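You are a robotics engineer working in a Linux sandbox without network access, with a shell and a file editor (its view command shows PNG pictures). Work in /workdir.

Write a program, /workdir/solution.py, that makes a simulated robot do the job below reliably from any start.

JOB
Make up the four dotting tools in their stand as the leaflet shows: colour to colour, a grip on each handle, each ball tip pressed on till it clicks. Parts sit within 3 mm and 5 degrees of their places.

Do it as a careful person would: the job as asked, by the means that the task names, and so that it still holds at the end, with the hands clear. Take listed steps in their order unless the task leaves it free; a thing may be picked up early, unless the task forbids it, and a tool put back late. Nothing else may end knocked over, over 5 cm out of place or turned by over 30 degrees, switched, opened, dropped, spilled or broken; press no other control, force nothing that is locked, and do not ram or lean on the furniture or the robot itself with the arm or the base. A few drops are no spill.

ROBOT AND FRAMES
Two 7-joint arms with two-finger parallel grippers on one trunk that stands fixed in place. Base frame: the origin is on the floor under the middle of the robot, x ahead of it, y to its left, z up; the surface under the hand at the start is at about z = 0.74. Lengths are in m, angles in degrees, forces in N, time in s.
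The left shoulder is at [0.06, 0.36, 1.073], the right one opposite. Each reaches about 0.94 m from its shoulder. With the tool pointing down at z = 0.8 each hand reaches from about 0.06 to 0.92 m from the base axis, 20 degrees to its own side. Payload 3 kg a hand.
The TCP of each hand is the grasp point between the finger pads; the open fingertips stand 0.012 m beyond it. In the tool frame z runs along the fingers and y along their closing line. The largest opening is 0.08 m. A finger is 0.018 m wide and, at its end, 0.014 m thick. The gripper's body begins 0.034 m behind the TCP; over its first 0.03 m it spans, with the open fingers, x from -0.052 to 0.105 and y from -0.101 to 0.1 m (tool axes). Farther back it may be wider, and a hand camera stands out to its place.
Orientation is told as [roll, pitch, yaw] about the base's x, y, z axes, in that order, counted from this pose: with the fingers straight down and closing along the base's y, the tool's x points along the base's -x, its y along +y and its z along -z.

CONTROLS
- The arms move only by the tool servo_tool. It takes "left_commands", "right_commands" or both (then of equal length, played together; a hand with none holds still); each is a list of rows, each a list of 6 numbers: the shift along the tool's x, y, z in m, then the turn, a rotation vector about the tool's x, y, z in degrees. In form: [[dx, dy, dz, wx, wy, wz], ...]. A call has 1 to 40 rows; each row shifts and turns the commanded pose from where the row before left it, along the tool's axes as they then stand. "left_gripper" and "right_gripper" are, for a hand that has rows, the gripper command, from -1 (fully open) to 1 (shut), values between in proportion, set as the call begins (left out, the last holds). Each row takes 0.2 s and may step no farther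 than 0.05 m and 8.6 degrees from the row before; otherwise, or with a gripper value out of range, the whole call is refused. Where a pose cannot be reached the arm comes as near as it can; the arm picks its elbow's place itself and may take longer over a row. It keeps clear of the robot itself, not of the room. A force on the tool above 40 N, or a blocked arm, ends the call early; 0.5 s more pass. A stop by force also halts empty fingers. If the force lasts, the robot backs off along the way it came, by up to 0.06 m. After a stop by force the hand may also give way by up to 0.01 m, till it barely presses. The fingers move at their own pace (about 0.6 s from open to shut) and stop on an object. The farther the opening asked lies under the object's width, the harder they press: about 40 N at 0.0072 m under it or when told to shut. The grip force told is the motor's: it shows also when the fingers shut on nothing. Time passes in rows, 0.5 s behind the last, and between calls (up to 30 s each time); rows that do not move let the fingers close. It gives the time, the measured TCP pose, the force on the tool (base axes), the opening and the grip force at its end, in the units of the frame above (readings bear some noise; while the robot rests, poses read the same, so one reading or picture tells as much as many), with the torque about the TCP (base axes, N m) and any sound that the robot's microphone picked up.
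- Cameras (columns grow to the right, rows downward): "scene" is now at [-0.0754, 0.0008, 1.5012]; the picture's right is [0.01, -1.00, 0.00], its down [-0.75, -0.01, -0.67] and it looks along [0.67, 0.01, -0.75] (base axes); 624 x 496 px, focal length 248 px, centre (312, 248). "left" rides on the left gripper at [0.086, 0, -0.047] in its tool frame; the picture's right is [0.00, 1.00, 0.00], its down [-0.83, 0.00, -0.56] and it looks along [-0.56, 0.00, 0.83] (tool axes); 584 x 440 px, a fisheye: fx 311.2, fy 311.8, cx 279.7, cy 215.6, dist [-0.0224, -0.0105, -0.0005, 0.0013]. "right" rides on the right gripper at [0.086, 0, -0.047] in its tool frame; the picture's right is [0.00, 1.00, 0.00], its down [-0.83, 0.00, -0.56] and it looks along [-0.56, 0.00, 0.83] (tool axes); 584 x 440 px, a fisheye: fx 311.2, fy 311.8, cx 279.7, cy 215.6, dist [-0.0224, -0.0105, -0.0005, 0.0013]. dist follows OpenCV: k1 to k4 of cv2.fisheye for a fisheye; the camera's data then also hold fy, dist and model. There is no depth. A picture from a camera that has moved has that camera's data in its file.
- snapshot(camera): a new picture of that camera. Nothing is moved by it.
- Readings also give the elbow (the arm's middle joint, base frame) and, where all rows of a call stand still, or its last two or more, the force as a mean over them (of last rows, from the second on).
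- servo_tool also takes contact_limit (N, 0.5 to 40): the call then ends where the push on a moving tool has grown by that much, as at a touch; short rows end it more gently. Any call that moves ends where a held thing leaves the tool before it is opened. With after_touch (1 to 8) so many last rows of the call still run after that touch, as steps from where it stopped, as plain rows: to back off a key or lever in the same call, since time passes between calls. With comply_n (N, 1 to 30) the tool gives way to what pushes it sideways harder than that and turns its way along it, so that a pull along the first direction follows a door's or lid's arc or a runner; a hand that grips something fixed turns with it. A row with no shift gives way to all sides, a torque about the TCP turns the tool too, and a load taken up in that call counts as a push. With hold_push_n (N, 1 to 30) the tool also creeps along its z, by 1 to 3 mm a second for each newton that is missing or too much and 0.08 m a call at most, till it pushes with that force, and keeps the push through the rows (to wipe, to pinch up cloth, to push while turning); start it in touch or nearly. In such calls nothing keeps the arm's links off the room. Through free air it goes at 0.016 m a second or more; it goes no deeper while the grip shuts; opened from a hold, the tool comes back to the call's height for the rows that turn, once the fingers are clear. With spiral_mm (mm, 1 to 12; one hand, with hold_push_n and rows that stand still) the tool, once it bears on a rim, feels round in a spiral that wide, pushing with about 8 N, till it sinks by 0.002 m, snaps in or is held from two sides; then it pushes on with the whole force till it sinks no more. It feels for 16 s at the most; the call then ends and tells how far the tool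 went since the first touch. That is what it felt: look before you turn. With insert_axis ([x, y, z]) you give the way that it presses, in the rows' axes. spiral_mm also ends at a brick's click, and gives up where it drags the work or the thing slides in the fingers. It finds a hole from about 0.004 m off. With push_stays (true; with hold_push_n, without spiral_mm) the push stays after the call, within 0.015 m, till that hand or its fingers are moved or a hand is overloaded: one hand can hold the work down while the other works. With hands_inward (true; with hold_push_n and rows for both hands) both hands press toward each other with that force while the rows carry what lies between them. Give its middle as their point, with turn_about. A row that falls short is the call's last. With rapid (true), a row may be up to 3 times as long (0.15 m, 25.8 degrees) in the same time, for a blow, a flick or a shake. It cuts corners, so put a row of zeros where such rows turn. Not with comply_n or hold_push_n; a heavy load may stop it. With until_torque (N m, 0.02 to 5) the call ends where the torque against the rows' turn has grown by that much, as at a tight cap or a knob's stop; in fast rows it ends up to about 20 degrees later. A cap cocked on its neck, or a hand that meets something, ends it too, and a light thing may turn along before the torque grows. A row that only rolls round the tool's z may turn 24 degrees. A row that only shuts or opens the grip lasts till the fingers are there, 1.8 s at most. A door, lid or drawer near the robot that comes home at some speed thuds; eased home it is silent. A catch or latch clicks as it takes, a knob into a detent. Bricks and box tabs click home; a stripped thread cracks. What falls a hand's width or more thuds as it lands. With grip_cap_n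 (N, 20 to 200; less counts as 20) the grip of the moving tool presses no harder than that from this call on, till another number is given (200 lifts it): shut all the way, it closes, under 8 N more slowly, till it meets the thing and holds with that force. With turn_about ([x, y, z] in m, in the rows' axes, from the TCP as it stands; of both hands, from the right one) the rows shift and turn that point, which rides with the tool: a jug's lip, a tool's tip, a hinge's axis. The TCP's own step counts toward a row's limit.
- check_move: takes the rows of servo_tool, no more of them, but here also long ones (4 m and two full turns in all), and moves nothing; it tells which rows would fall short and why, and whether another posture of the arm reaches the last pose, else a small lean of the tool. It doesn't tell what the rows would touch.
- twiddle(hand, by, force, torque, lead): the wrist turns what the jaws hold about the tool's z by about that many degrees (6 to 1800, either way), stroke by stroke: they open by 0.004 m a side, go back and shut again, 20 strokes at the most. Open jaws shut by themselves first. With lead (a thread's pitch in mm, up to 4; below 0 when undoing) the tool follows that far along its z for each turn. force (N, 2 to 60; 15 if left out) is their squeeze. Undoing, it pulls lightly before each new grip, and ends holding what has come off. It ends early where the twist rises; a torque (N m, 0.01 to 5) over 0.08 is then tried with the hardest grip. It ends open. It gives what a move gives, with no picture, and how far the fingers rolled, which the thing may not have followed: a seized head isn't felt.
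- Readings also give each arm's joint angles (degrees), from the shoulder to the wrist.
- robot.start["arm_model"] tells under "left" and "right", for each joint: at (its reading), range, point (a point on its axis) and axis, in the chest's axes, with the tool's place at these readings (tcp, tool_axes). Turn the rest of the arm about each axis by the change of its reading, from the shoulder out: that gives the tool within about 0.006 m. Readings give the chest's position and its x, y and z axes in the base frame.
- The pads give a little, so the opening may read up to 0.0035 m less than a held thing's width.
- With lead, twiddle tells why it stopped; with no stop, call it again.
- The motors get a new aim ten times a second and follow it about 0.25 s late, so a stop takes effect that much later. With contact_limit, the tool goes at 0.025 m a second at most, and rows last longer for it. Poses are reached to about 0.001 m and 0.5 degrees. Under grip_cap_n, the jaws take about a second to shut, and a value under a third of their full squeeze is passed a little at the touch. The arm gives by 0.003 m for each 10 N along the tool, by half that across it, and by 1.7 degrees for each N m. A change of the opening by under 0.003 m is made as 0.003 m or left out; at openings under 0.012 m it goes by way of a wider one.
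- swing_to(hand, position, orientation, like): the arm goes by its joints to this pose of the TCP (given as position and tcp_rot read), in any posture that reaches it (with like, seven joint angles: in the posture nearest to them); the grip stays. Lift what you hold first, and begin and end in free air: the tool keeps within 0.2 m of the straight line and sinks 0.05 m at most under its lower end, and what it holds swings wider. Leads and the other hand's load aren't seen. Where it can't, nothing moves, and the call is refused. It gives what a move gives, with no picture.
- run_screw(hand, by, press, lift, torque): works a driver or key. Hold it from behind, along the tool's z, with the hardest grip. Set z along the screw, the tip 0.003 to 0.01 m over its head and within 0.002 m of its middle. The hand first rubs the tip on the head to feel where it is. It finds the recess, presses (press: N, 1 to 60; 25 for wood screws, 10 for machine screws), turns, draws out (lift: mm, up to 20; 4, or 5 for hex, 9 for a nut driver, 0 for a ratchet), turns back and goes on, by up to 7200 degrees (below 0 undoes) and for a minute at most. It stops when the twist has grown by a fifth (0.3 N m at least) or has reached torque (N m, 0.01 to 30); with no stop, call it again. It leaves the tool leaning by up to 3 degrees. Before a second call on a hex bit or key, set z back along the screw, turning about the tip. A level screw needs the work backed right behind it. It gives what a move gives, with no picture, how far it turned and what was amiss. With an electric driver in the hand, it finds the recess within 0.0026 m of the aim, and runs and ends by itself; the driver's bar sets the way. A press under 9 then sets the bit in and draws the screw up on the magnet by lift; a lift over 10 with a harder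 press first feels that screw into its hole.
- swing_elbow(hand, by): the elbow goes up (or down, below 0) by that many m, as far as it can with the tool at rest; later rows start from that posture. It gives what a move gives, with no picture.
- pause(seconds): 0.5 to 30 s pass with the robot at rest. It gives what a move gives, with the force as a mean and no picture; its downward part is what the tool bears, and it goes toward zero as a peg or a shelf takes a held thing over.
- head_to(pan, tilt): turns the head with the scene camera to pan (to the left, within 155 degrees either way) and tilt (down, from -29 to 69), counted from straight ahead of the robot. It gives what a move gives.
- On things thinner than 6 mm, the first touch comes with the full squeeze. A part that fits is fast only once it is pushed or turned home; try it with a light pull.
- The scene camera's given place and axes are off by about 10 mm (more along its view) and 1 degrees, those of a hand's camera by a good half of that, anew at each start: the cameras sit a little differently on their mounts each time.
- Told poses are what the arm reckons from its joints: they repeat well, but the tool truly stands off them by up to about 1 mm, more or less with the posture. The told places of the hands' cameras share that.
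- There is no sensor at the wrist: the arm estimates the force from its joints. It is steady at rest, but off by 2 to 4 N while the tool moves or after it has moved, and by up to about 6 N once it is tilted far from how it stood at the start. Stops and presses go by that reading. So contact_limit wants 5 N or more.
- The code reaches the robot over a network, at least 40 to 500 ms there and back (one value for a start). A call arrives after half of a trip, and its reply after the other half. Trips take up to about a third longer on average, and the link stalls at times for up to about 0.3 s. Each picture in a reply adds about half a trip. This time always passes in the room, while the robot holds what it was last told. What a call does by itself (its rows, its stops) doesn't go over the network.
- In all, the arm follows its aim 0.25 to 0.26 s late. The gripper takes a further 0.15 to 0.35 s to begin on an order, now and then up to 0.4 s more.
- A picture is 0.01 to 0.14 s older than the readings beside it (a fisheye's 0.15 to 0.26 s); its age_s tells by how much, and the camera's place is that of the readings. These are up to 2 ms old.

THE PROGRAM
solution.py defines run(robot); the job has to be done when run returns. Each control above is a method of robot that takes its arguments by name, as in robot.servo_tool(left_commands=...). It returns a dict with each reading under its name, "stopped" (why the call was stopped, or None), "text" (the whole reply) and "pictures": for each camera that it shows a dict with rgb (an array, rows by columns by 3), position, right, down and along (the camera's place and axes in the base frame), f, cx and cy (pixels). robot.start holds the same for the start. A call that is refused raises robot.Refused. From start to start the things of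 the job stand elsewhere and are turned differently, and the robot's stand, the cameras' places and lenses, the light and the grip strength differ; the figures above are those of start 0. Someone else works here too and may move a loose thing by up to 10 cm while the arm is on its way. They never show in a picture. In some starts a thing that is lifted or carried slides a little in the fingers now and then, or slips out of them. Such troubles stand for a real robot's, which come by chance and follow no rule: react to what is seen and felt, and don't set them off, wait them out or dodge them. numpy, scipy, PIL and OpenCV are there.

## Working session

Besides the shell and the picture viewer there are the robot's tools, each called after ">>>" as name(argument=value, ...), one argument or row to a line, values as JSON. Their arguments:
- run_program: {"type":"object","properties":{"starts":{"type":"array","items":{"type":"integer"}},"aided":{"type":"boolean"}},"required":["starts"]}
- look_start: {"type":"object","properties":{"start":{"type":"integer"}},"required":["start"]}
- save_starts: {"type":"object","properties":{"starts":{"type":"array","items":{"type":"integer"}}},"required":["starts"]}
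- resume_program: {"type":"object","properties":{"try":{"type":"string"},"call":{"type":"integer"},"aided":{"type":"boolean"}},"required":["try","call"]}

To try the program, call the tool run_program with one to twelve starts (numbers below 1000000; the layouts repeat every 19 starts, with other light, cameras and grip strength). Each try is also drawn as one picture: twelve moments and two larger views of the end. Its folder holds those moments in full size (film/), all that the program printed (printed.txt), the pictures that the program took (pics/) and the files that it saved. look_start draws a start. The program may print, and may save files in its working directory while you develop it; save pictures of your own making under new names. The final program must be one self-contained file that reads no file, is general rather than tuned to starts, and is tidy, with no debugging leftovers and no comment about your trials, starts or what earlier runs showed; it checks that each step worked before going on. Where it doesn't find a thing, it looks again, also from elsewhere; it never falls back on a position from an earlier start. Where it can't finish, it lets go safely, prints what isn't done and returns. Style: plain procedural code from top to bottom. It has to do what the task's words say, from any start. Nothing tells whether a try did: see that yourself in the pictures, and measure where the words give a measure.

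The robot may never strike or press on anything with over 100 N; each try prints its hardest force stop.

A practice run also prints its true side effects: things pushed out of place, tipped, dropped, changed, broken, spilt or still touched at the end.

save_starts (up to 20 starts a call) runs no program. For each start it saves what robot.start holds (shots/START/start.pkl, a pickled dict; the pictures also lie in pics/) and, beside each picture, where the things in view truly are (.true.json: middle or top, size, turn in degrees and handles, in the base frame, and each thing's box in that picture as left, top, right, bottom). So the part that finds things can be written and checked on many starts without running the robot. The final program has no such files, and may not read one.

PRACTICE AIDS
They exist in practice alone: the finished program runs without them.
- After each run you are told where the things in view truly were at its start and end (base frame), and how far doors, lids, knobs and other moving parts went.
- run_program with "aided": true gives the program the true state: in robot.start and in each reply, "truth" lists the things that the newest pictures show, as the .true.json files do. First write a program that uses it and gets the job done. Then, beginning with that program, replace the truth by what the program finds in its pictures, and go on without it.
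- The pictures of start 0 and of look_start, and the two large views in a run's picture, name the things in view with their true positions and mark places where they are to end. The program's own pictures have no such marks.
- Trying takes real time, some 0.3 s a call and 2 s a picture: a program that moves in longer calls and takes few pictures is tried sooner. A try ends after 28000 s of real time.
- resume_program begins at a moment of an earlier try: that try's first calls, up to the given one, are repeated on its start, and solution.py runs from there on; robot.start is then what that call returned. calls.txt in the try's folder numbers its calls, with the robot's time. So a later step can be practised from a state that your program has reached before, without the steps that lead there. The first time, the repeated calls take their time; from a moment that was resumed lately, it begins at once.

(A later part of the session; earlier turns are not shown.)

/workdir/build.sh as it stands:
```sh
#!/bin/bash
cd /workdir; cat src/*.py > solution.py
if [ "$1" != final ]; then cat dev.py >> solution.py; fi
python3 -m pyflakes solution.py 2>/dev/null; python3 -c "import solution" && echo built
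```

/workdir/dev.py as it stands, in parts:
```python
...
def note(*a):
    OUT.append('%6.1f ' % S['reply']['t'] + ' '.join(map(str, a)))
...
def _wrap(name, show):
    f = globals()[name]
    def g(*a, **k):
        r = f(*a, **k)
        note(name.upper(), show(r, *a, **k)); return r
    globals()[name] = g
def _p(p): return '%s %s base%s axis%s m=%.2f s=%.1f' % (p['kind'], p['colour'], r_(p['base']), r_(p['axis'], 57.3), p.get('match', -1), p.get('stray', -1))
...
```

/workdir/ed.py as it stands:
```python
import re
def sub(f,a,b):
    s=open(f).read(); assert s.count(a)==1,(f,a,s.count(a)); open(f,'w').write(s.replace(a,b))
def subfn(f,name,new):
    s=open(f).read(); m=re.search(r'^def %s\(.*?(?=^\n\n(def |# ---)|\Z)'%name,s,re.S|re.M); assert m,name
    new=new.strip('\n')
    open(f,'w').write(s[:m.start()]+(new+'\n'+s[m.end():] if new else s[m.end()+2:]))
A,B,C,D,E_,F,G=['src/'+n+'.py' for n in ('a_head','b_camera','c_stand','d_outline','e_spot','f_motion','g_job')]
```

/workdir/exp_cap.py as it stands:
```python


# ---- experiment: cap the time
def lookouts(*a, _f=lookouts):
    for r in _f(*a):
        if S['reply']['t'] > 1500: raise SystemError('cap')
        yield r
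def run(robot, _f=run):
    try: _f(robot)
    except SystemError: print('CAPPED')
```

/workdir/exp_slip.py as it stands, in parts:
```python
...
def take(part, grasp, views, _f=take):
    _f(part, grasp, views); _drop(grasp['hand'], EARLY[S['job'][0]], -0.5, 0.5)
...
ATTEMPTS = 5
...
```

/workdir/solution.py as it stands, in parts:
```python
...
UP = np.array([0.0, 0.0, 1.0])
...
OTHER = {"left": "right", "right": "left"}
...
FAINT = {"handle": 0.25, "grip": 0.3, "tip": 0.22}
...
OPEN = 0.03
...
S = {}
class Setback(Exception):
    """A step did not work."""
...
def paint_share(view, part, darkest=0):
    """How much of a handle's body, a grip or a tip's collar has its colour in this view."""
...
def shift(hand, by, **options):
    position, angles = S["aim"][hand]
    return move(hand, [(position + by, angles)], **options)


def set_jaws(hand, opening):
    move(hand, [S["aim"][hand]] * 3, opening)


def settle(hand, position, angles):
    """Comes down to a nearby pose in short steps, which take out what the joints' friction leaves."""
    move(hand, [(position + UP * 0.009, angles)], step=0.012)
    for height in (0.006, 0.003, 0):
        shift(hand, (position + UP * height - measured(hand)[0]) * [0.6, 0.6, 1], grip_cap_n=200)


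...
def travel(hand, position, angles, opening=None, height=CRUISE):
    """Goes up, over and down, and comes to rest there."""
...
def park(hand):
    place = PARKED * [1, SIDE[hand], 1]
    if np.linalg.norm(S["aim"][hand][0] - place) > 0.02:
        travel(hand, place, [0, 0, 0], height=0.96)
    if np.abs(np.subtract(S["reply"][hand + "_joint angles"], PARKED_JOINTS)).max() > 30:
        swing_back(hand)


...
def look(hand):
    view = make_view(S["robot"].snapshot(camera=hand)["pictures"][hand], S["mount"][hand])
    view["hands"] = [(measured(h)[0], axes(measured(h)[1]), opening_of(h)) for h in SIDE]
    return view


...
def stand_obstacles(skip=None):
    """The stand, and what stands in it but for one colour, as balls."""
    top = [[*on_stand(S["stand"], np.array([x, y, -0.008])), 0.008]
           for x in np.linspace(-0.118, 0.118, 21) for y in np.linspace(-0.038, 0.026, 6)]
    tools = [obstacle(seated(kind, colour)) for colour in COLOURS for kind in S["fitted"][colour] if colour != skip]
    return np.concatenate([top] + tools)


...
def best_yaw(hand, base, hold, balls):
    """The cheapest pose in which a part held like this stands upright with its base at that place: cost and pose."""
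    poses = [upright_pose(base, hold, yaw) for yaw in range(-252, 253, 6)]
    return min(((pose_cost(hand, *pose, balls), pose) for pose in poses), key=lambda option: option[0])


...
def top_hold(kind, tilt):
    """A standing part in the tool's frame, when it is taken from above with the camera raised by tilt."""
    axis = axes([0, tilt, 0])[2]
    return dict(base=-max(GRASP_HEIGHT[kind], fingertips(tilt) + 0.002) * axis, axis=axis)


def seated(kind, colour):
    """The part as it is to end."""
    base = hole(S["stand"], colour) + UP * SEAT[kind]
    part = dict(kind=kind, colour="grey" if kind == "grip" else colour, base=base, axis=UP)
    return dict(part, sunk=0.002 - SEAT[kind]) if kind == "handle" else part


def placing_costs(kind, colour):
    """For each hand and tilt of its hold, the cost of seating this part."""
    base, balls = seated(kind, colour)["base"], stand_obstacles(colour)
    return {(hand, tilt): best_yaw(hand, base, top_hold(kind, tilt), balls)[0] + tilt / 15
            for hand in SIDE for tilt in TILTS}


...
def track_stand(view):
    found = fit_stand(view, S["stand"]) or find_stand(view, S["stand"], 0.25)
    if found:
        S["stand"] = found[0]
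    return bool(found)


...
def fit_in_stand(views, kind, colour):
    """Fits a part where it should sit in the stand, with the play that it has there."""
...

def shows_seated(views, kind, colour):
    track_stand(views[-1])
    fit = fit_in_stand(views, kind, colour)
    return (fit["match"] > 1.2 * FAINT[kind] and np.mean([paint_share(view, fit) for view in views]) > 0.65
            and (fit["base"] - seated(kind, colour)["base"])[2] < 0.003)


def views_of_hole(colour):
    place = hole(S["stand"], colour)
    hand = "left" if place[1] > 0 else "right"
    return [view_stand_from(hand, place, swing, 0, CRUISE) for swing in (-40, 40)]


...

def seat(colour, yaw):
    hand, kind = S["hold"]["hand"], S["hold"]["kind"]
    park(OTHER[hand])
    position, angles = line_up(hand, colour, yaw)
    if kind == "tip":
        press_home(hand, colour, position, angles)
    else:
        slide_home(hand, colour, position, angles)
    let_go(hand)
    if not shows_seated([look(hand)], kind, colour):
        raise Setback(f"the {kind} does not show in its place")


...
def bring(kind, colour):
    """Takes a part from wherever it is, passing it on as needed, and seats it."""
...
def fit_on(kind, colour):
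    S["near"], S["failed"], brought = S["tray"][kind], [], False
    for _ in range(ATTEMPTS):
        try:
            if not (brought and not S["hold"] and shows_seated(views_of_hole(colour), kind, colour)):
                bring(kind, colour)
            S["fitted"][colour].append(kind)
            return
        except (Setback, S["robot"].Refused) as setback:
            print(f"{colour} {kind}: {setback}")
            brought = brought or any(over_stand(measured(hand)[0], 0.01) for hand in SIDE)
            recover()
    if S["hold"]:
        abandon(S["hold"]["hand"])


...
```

View /workdir/pics/a.png

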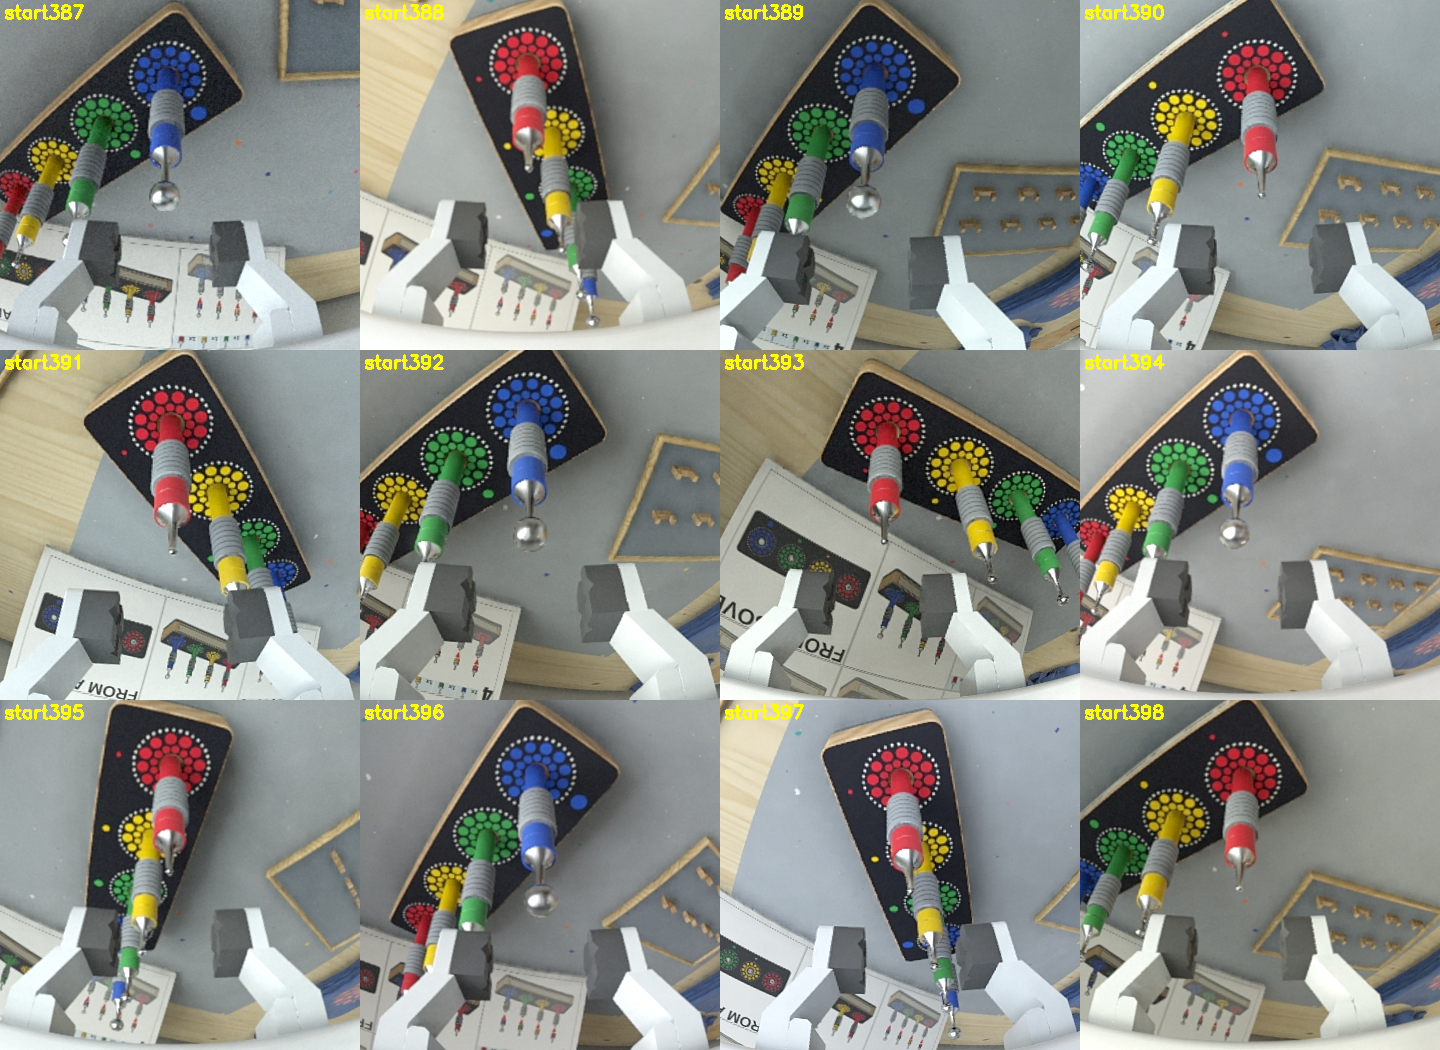

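```bash
cd /workdir; cp -r src src_v6; cat exp_slip.py; cat > p4.py <<'EOF'
from ed import *
subfn(G,'shows_seated','''
def found_in_stand(views, kind, colour):
    """The part as these views show it at its place in the stand, or None."""
    track_stand(views[-1])
    fit = fit_in_stand(views, kind, colour)
    shown = fit["match"] > 1.2 * FAINT[kind] and np.mean([paint_share(view, fit) for view in views]) > 0.65
    return fit if shown else None


def shows_seated(views, kind, colour):
    fit = found_in_stand(views, kind, colour)
    return bool(fit) and (fit["base"] - seated(kind, colour)["base"])[2] < 0.003
''')
sub(G,'''def seat(colour, yaw):
''','''def retake_tip(colour):
    """Takes hold of a tip again if it was left on its pin before it clicked."""
    views = views_of_hole(colour)
    tip = found_in_stand(views, "tip", colour)
    if tip:
        costs = placing_costs("tip", colour)
        hand, tilt = min(costs, key=costs.get)
        position, angles = best_yaw(hand, tip["base"], top_hold("tip", tilt), stand_obstacles(colour))[1]
        park(OTHER[hand])
        travel(hand, position + UP * 0.06, angles, OPEN)
        views = [look(hand)]
        tip = found_in_stand(views, "tip", colour) or tip
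        take(tip, dict(hand=hand, way="top", tilt=tilt, yaw=angles[2], share=0), views)


def seat(colour, yaw):
''')
sub(G,'''    S["near"], S["failed"], brought = S["tray"][kind], [], False
    for _ in range(ATTEMPTS):
        try:
            if not (brought and not S["hold"] and shows_seated(views_of_hole(colour), kind, colour)):
                bring(kind, colour)
            S["fitted"][colour].append(kind)
            return
''','''    """Fits one part, and tries again after a setback. A part lost over the stand may have landed in its place."""
    S["near"], S["failed"], S["clicks"], brought = S["tray"][kind], [], 0, False
    for _ in range(ATTEMPTS):
        try:
            lost, unclicked = brought and not S["hold"], kind == "tip" and not S["clicks"]
            if lost and unclicked:
                retake_tip(colour)
            if not lost or unclicked or not shows_seated(views_of_hole(colour), kind, colour):
                bring(kind, colour)
            S["fitted"][colour].append(kind)
            return
''')
sub(G,'''    views = views_of_hole(colour)
    tip = found_in_stand(views, "tip", colour)
    if tip:''','''    tip = found_in_stand(views_of_hole(colour), "tip", colour)
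    if tip:''')
EOF
python3 p4.py; cat > exp_let.py <<'EOF'


# ---- experiment: let parts go just over their places
DONE = set()
def _drop(hand, colour, position, angles, up):
    DONE.add((S['hold']['kind'], colour))
    settle(hand, position + UP * up, angles)
    note('LETGO', up)
    set_jaws(hand, 0.03); shift(hand, UP * 0.07); set_jaws(hand, 0)
    raise Setback('let go on purpose')
def press_home(hand, colour, position, angles, _f=press_home):
    if ('tip', colour) not in DONE: _drop(hand, colour, position, angles, dict(red=0, yellow=0.004, green=0.008, blue=-0.004)[colour])
    return _f(hand, colour, position, angles)
def slide_home(hand, colour, position, angles, _f=slide_home):
    kind = S['hold']['kind']
    if (kind, colour) not in DONE and (kind, colour) in (('grip', 'red'), ('grip', 'green'), ('handle', 'yellow')): _drop(hand, colour, position, angles, 0.004 if colour == 'red' else 0)
    return _f(hand, colour, position, angles)
_wrap('found_in_stand', lambda r, *a: r and _p(r))
EOF
./build.sh; cat exp_let.py exp_cap.py >> solution.py; python3 -c "import solution"; grep -n 'clicks' src/*.py
```

```text
# ---- experiment: let parts go once on their way, then carry on
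def _drop(hand, chance, lo, hi):
    key = S['job']; done = S.setdefault('dropped', set())
    rng = S.setdefault('rng', np.random.default_rng(int(abs(S['stand'][3]) * 1000) % 100000))
    if key in done or rng.random() > chance: return
    done.add(key)
    p, a = S['aim'][hand]; goal = hole(S['stand'], key[1]); z = max(0.93, min(p[2], 0.98))
    u = rng.uniform(lo, hi)
    def at(u):
        if u < 0: return np.r_[p[:2], z + u / 0.5 * (z - p[2])]
        return np.r_[p[:2] + u * (goal[:2] - p[:2]), z]
    a2 = a + [rng.uniform(-10, 10), rng.uniform(0, 15), 0] if abs(a[1]) < 30 else np.array([0, 15, a[2]])
    park(OTHER[hand])
    if u > 0: move(hand, [(at(0), a)])
    move(hand, [(at(u), a2)])
    note('DROPPING', key, r_(at(u)))
    move(hand, [(at(min(u + 0.15, 1)), a2)] * 5, OPEN)
    move(hand, [S['aim'][hand]] * 4, 0.0)
    raise Setback('DROP')
def take(part, grasp, views, _f=take):
    _f(part, grasp, views); _drop(grasp['hand'], EARLY[S['job'][0]], -0.5, 0.5)
def seat(colour, yaw, _f=seat):
    _drop(S['hold']['hand'], LATE[S['job'][0]], 0.55, 1.0); _f(colour, yaw)
def fit_on(kind, colour, _f=fit_on):
    if (kind, colour) in S.setdefault('seen', set()): return
    S['job'] = kind, colour; S['seen'].add((kind, colour))
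    return _f(kind, colour)
ATTEMPTS = 5
EARLY = dict(handle=0.2, grip=0.15, tip=0.15)
LATE = dict(handle=0.25, grip=0.4, tip=0.6)
def lookouts(*a, _f=lookouts):
    for r in _f(*a):
        if S['reply']['t'] > 1350: raise SystemError('cap')
        yield r
def run(robot, _f=run):
    try: _f(robot)
    except SystemError: print('CAPPED', S['job'])
built
src/f_motion.py:60:        S["clicks"] += "heard: snap" in reply["text"]
src/g_job.py:513:    """Presses a tip onto its pin till it clicks. Where it only bears on the pin's end, it is tried a little aside."""
src/g_job.py:514:    clicks, highest, blocked = S["clicks"], 0, np.inf
src/g_job.py:524:                if push_on(hand) - unloaded < (5 if S["clicks"] > clicks else CLICK_FORCE):
src/g_job.py:526:        if S["clicks"] > clicks:
src/g_job.py:619:    S["near"], S["failed"], S["clicks"], brought = S["tray"][kind], [], 0, False
src/g_job.py:622:            lost, unclicked = brought and not S["hold"], kind == "tip" and not S["clicks"]
src/g_job.py:639:    S.update(robot=robot, reply=robot.start, aim={}, hold=None, stand=None, clicks=0, failed=[],
```

>>> run_program(
  starts=[387,388,393,396,398,199],
)

```text
start 387: the program ran to its end; ended at 1510 s after 868 calls; force stops 0; side effects: none; picture: runs/024_start387/film.png
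truly, at the start (base frame, m): tool stand middle [0.744, -0.034, 0.759], turned 128.0 degrees; red tool handle middle [0.604, 0.296, 0.758], turned 96.0 degrees; grey finger grip middle [0.644, -0.277, 0.76], turned -95.0 degrees; yellow tool handle middle [0.619, 0.147, 0.758], turned 96.0 degrees; grey finger grip middle [0.64, -0.327, 0.76], turned -95.0 degrees; green tool handle middle [0.614, 0.197, 0.758], turned 96.0 degrees; grey finger grip middle [0.636, -0.377, 0.76], turned -95.0 degrees; blue tool handle middle [0.609, 0.247, 0.758], turned 96.0 degrees; grey finger grip middle [0.632, -0.427, 0.76], turned -95.0 degrees; red ball tip middle [0.706, -0.383, 0.763], turned 85.0 degrees; yellow ball tip middle [0.71, -0.333, 0.764], turned 85.0 degrees; green ball tip middle [0.714, -0.283, 0.766], turned 85.0 degrees; blue ball tip middle [0.702, -0.433, 0.768], turned 85.0 degrees; handle tray middle [0.616, 0.222, 0.749], turned -84.0 degrees; tip tray middle [0.673, -0.355, 0.745], turned -95.0 degrees
truly, at the end (base frame, m): tool stand middle [0.744, -0.034, 0.759], turned 128.0 degrees; red tool handle middle [0.795, -0.109, 0.8], turned 14.0 degrees; grey finger grip middle [0.795, -0.108, 0.827], turned -110.0 degrees; yellow tool handle middle [0.758, -0.062, 0.8], turned 9.0 degrees; grey finger grip middle [0.758, -0.062, 0.827], turned -124.0 degrees; green tool handle middle [0.721, -0.014, 0.8], turned 8.0 degrees; grey finger grip middle [0.721, -0.013, 0.827], turned -69.0 degrees; blue tool handle middle [0.684, 0.033, 0.8], turned 5.0 degrees; grey finger grip middle [0.684, 0.033, 0.827], turned -29.0 degrees; red ball tip middle [0.795, -0.109, 0.86], turned 158.0 degrees; yellow ball tip middle [0.758, -0.062, 0.861], turned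 -64.0 degrees; green ball tip middle [0.732, -0.045, 0.785], turned 10.0 degrees; blue ball tip middle [0.702, -0.433, 0.768], turned 86.0 degrees; yellow fabric paint middle [0.61, 0.45, 0.779], turned -60.0 degrees; pink fabric paint middle [0.61, 0.515, 0.779], turned -75.0 degrees; fabric paint caddy middle [0.525, 0.52, 0.753], turned -90.0 degrees
204 yellow handle: let go on purpose
423 red grip: let go on purpose
540 green grip: let go on purpose
658 red tip: let go on purpose
874 yellow tip: let go on purpose
928 yellow tip: the fingers missed the tip
1084 green tip: let go on purpose
1186 green tip: no tip was found that a hand can take
1286 green tip: no tip was found that a hand can take
1385 green tip: no tip was found that a hand can take
1485 green tip: no tip was found that a hand can take
1509 CAPPED

start 388: the program ran to its end; ended at 1502 s after 956 calls; force stops 0; side effects: none; picture: runs/024_start388/film.png
truly, at the start (base frame, m): tool stand middle [0.626, -0.015, 0.759], turned 48.0 degrees; red tool handle middle [0.534, 0.335, 0.758], turned 105.0 degrees; grey finger grip middle [0.471, -0.223, 0.76], turned -79.0 degrees; yellow tool handle middle [0.574, 0.191, 0.758], turned 105.0 degrees; grey finger grip middle [0.48, -0.272, 0.76], turned -79.0 degrees; green tool handle middle [0.56, 0.239, 0.758], turned 105.0 degrees; grey finger grip middle [0.489, -0.321, 0.76], turned -79.0 degrees; blue tool handle middle [0.547, 0.287, 0.758], turned 105.0 degrees; grey finger grip middle [0.499, -0.37, 0.76], turned -79.0 degrees; red ball tip middle [0.558, -0.308, 0.763], turned 101.0 degrees; yellow ball tip middle [0.549, -0.259, 0.764], turned 101.0 degrees; green ball tip middle [0.539, -0.21, 0.766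], turned 101.0 degrees; blue ball tip middle [0.567, -0.357, 0.768], turned 101.0 degrees; tip tray middle [0.519, -0.29, 0.745], turned -79.0 degrees; handle tray middle [0.558, 0.264, 0.749], turned -75.0 degrees
truly, at the end (base frame, m): tool stand middle [0.626, -0.015, 0.759], turned 48.0 degrees; red tool handle middle [0.561, -0.077, 0.8], turned 74.0 degrees; grey finger grip middle [0.601, -0.034, 0.827], turned -70.0 degrees; yellow tool handle middle [0.601, -0.033, 0.8], turned 21.0 degrees; grey finger grip middle [0.681, 0.056, 0.827], turned -13.0 degrees; green tool handle middle [0.641, 0.011, 0.8], turned 34.0 degrees; grey finger grip middle [0.641, 0.011, 0.827], turned -22.0 degrees; blue tool handle middle [0.682, 0.056, 0.8], turned 29.0 degrees; grey finger grip middle [0.561, -0.077, 0.827], turned -50.0 degrees; red ball tip middle [0.558, -0.308, 0.763], turned 101.0 degrees; yellow ball tip middle [0.617, -0.011, 0.785], turned 146.0 degrees; green ball tip middle [0.648, 0.002, 0.785], turned 144.0 degrees; blue ball tip middle [0.682, 0.056, 0.865], turned 138.0 degrees; leaflet middle [0.893, -0.05, 0.873], turned -87.0 degrees; yellow fabric paint middle [0.51, 0.5, 0.779], turned -60.0 degrees; pink fabric paint middle [0.51, 0.565, 0.779], turned -75.0 degrees
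237 yellow handle: let go on purpose
430 green grip: let go on purpose
524 red grip: let go on purpose
600 blue tip: let go on purpose
742 green tip: let go on purpose
903 green tip: no tip was found that a hand can take
962 green tip: the fingers missed the tip
1032 green tip: the fingers missed the tip
1134 green tip: no tip was found that a hand can take
1234 green tip: no tip was found that a hand can take
1331 green tip: no tip was found that a hand can take
1381 yellow tip: let go on purpose
1467 yellow tip: no tip was found that a hand can take
1502 CAPPED

start 393: the program ran to its end; ended at 1537 s after 797 calls; force stops 0; side effects: none; picture: runs/024_start393/film.png
truly, at the start (base frame, m): tool stand middle [0.787, -0.025, 0.759], turned 105.0 degrees; red tool handle middle [0.579, 0.322, 0.758], turned 112.0 degrees; grey finger grip middle [0.633, -0.225, 0.76], turned -103.0 degrees; yellow tool handle middle [0.635, 0.183, 0.758], turned 112.0 degrees; grey finger grip middle [0.622, -0.274, 0.76], turned -103.0 degrees; green tool handle middle [0.616, 0.229, 0.758], turned 112.0 degrees; grey finger grip middle [0.611, -0.323, 0.76], turned -103.0 degrees; blue tool handle middle [0.598, 0.275, 0.758], turned 112.0 degrees; grey finger grip middle [0.6, -0.372, 0.76], turned -103.0 degrees; red ball tip middle [0.68, -0.338, 0.763], turned 77.0 degrees; yellow ball tip middle [0.691, -0.289, 0.764], turned 77.0 degrees; green ball tip middle [0.701, -0.241, 0.766], turned 77.0 degrees; blue ball tip middle [0.669, -0.387, 0.768], turned 77.0 degrees; handle tray middle [0.611, 0.254, 0.749], turned -68.0 degrees; tip tray middle [0.651, -0.306, 0.745], turned -103.0 degrees
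truly, at the end (base frame, m): tool stand middle [0.787, -0.025, 0.759], turned 105.0 degrees; red tool handle middle [0.804, -0.114, 0.8], turned -20.0 degrees; grey finger grip middle [0.773, 0.003, 0.827], turned 40.0 degrees; yellow tool handle middle [0.789, -0.055, 0.8], turned 146.0 degrees; grey finger grip middle [0.758, 0.061, 0.827], turned 36.0 degrees; green tool handle middle [0.773, 0.003, 0.8], turned -174.0 degrees; grey finger grip middle [0.789, -0.055, 0.827], turned 107.0 degrees; blue tool handle middle [0.759, 0.061, 0.8], turned -178.0 degrees; grey finger grip middle [0.803, -0.114, 0.827], turned -49.0 degrees; red ball tip middle [0.68, -0.338, 0.763], turned 77.0 degrees; yellow ball tip middle [0.874, -0.03, 0.747], turned 100.0 degrees; green ball tip middle [0.774, 0.003, 0.863], turned 77.0 degrees; blue ball tip middle [0.759, 0.061, 0.865], turned -14.0 degrees; yellow fabric paint middle [0.61, 0.5, 0.779], turned -60.0 degrees; pink fabric paint middle [0.61, 0.565, 0.779], turned -75.0 degrees; handle tray middle [0.611, 0.255, 0.749], turned -68.0 degrees
315 yellow handle: let go on purpose
519 green grip: let go on purpose
647 red grip: let go on purpose
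717 blue tip: let go on purpose
1051 green tip: let go on purpose
1137 green tip: the fingers missed the tip
1341 green tip: the tip is no longer where it was seen
1509 yellow tip: let go on purpose
1536 CAPPED

start 396: the program ran to its end; ended at 1507 s after 812 calls; force stops 0; side effects: none; picture: runs/024_start396/film.png
truly, at the start (base frame, m): tool stand middle [0.749, -0.039, 0.759], turned 175.0 degrees; red tool handle middle [0.735, 0.32, 0.758], turned 83.0 degrees; grey finger grip middle [0.728, -0.268, 0.76], turned -101.0 degrees; yellow tool handle middle [0.716, 0.171, 0.758], turned 83.0 degrees; grey finger grip middle [0.718, -0.317, 0.76], turned -101.0 degrees; green tool handle middle [0.722, 0.22, 0.758], turned 83.0 degrees; grey finger grip middle [0.708, -0.366, 0.76], turned -101.0 degrees; blue tool handle middle [0.729, 0.27, 0.758], turned 83.0 degrees; grey finger grip middle [0.699, -0.415, 0.76], turned -101.0 degrees; red ball tip middle [0.777, -0.38, 0.763], turned 79.0 degrees; yellow ball tip middle [0.787, -0.331, 0.764], turned 79.0 degrees; green ball tip middle [0.796, -0.281, 0.766], turned 79.0 degrees; blue ball tip middle [0.767, -0.429, 0.768], turned 79.0 degrees; tip tray middle [0.748, -0.348, 0.745], turned -101.0 degrees
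truly, at the end (base frame, m): tool stand middle [0.749, -0.039, 0.759], turned 175.0 degrees; red tool handle middle [0.838, -0.052, 0.8], turned 169.0 degrees; grey finger grip middle [0.838, -0.052, 0.827], turned 63.0 degrees; yellow tool handle middle [0.779, -0.047, 0.8], turned 13.0 degrees; grey finger grip middle [0.779, -0.047, 0.827], turned -107.0 degrees; green tool handle middle [0.718, -0.042, 0.8], turned 17.0 degrees; grey finger grip middle [0.719, -0.042, 0.827], turned -23.0 degrees; blue tool handle middle [0.659, -0.037, 0.8], turned 21.0 degrees; grey finger grip middle [0.659, -0.037, 0.827], turned -17.0 degrees; red ball tip middle [0.802, -0.043, 0.796], turned 158.0 degrees; green ball tip middle [0.796, -0.281, 0.766], turned 79.0 degrees; blue ball tip middle [0.768, -0.429, 0.768], turned 79.0 degrees; handle tray middle [0.73, 0.244, 0.749], turned -97.0 degrees; leaflet middle [1.033, 0.004, 0.873], turned -80.0 degrees; tip tray middle [0.748, -0.348, 0.745], turned -101.0 degrees; yellow fabric paint middle [0.66, 0.45, 0.779], turned -60.0 degrees
192 yellow handle: let go on purpose
397 red grip: let go on purpose
510 green grip: let go on purpose
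622 red tip: let go on purpose
745 red tip: no tip was found that a hand can take
877 red tip: no tip was found that a hand can take
1006 red tip: no tip was found that a hand can take
1133 red tip: no tip was found that a hand can take
1273 red tip: no tip was found that a hand can take
1403 red tip: no tip was found that a hand can take
1461 yellow tip: let go on purpose
1506 CAPPED

start 398: the program ran to its end; ended at 1562 s after 806 calls; force stops 0; side effects: none; picture: runs/024_start398/film.png
truly, at the start (base frame, m): tool stand middle [0.752, 0.018, 0.759], turned -27.0 degrees; red tool handle middle [0.79, 0.368, 0.758], turned 98.0 degrees; grey finger grip middle [0.63, -0.214, 0.76], turned -60.0 degrees; yellow tool handle middle [0.81, 0.22, 0.758], turned 98.0 degrees; grey finger grip middle [0.655, -0.257, 0.76], turned -60.0 degrees; green tool handle middle [0.803, 0.269, 0.758], turned 98.0 degrees; grey finger grip middle [0.679, -0.301, 0.76], turned -60.0 degrees; blue tool handle middle [0.797, 0.319, 0.758], turned 98.0 degrees; grey finger grip middle [0.704, -0.344, 0.76], turned -60.0 degrees; red ball tip middle [0.74, -0.266, 0.763], turned 120.0 degrees; yellow ball tip middle [0.715, -0.222, 0.764], turned 120.0 degrees; green ball tip middle [0.691, -0.179, 0.766], turned 120.0 degrees; blue ball tip middle [0.765, -0.309, 0.768], turned 120.0 degrees; handle tray middle [0.805, 0.294, 0.749], turned -82.0 degrees; tip tray middle [0.697, -0.262, 0.745], turned -60.0 degrees; yellow fabric paint middle [0.66, 0.5, 0.779], turned -60.0 degrees
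truly, at the end (base frame, m): tool stand middle [0.752, 0.018, 0.759], turned -27.0 degrees; red tool handle middle [0.674, 0.064, 0.8], turned 27.0 degrees; grey finger grip middle [0.675, 0.065, 0.827], turned -46.0 degrees; yellow tool handle middle [0.728, 0.037, 0.8], turned 21.0 degrees; grey finger grip middle [0.782, 0.01, 0.827], turned 176.0 degrees; green tool handle middle [0.782, 0.01, 0.8], turned 164.0 degrees; grey finger grip middle [0.835, -0.017, 0.827], turned -17.0 degrees; blue tool handle middle [0.835, -0.017, 0.8], turned -176.0 degrees; grey finger grip middle [0.728, 0.037, 0.827], turned -30.0 degrees; red ball tip middle [0.74, -0.266, 0.763], turned 120.0 degrees; yellow ball tip middle [0.715, -0.222, 0.764], turned 120.0 degrees; green ball tip middle [0.887, 0.022, 0.747], turned -82.0 degrees; blue ball tip middle [0.655, -0.08, 0.763], turned 135.0 degrees; tip tray middle [0.697, -0.262, 0.745], turned -60.0 degrees; leaflet middle [1.051, 0.054, 0.873], turned -96.0 degrees; handle tray middle [0.804, 0.296, 0.749], turned -83.0 degrees
292 yellow handle: let go on purpose
493 green grip: let go on purpose
609 red grip: let go on purpose
681 blue tip: let go on purpose
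739 blue tip: the fingers missed the tip
795 blue tip: the tip is no longer where it was seen
976 blue tip: no tip was found that a hand can take
1151 blue tip: no tip was found that a hand can take
1356 blue tip: the tip is no longer where it was seen
1472 blue tip: the tip is no longer where it was seen
1533 green tip: let go on purpose
1562 CAPPED

start 199: the program ran to its end; ended at 1529 s after 816 calls; force stops 0; side effects: none; picture: runs/024_start199/film.png
truly, at the start (base frame, m): tool stand middle [0.725, 0.05, 0.759], turned 176.0 degrees; red tool handle middle [0.645, 0.358, 0.758], turned 121.0 degrees; grey finger grip middle [0.632, -0.18, 0.76], turned -112.0 degrees; yellow tool handle middle [0.723, 0.23, 0.758], turned 121.0 degrees; grey finger grip middle [0.613, -0.226, 0.76], turned -112.0 degrees; green tool handle middle [0.697, 0.273, 0.758], turned 121.0 degrees; grey finger grip middle [0.594, -0.273, 0.76], turned -112.0 degrees; blue tool handle middle [0.671, 0.315, 0.758], turned 121.0 degrees; grey finger grip middle [0.575, -0.319, 0.76], turned -112.0 degrees; red ball tip middle [0.659, -0.299, 0.763], turned 68.0 degrees; yellow ball tip middle [0.678, -0.253, 0.764], turned 68.0 degrees; green ball tip middle [0.697, -0.207, 0.766], turned 68.0 degrees; blue ball tip middle [0.64, -0.346, 0.768], turned 68.0 degrees; tip tray middle [0.636, -0.263, 0.745], turned -112.0 degrees; handle tray middle [0.688, 0.296, 0.749], turned -59.0 degrees
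truly, at the end (base frame, m): tool stand middle [0.725, 0.05, 0.759], turned 176.0 degrees; red tool handle middle [0.815, 0.038, 0.8], turned -170.0 degrees; grey finger grip middle [0.635, 0.05, 0.827], turned -94.0 degrees; yellow tool handle middle [0.755, 0.042, 0.8], turned -179.0 degrees; grey finger grip middle [0.755, 0.043, 0.827], turned 62.0 degrees; green tool handle middle [0.694, 0.047, 0.8], turned 23.0 degrees; grey finger grip middle [0.814, 0.038, 0.827], turned -3.0 degrees; blue tool handle middle [0.635, 0.051, 0.8], turned 29.0 degrees; grey finger grip middle [0.694, 0.047, 0.827], turned -83.0 degrees; red ball tip middle [0.867, 0.073, 0.747], turned 18.0 degrees; yellow ball tip middle [0.678, -0.253, 0.764], turned 68.0 degrees; green ball tip middle [0.697, -0.207, 0.766], turned 68.0 degrees; blue ball tip middle [0.64, -0.346, 0.768], turned 68.0 degrees; tip tray middle [0.636, -0.263, 0.745], turned -112.0 degrees; yellow fabric paint middle [0.61, 0.5, 0.779], turned -60.0 degrees; pink fabric paint middle [0.61, 0.565, 0.779], turned -75.0 degrees
203 yellow handle: let go on purpose
409 red grip: let go on purpose
519 green grip: let go on purpose
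665 red tip: let go on purpose
804 red tip: the tip is no longer where it was seen
940 red tip: the tip is no longer where it was seen
1077 red tip: the tip is no longer where it was seen
1216 red tip: the tip is no longer where it was seen
1363 red tip: the tip is no longer where it was seen
1509 red tip: the tip is no longer where it was seen
1529 CAPPED
```

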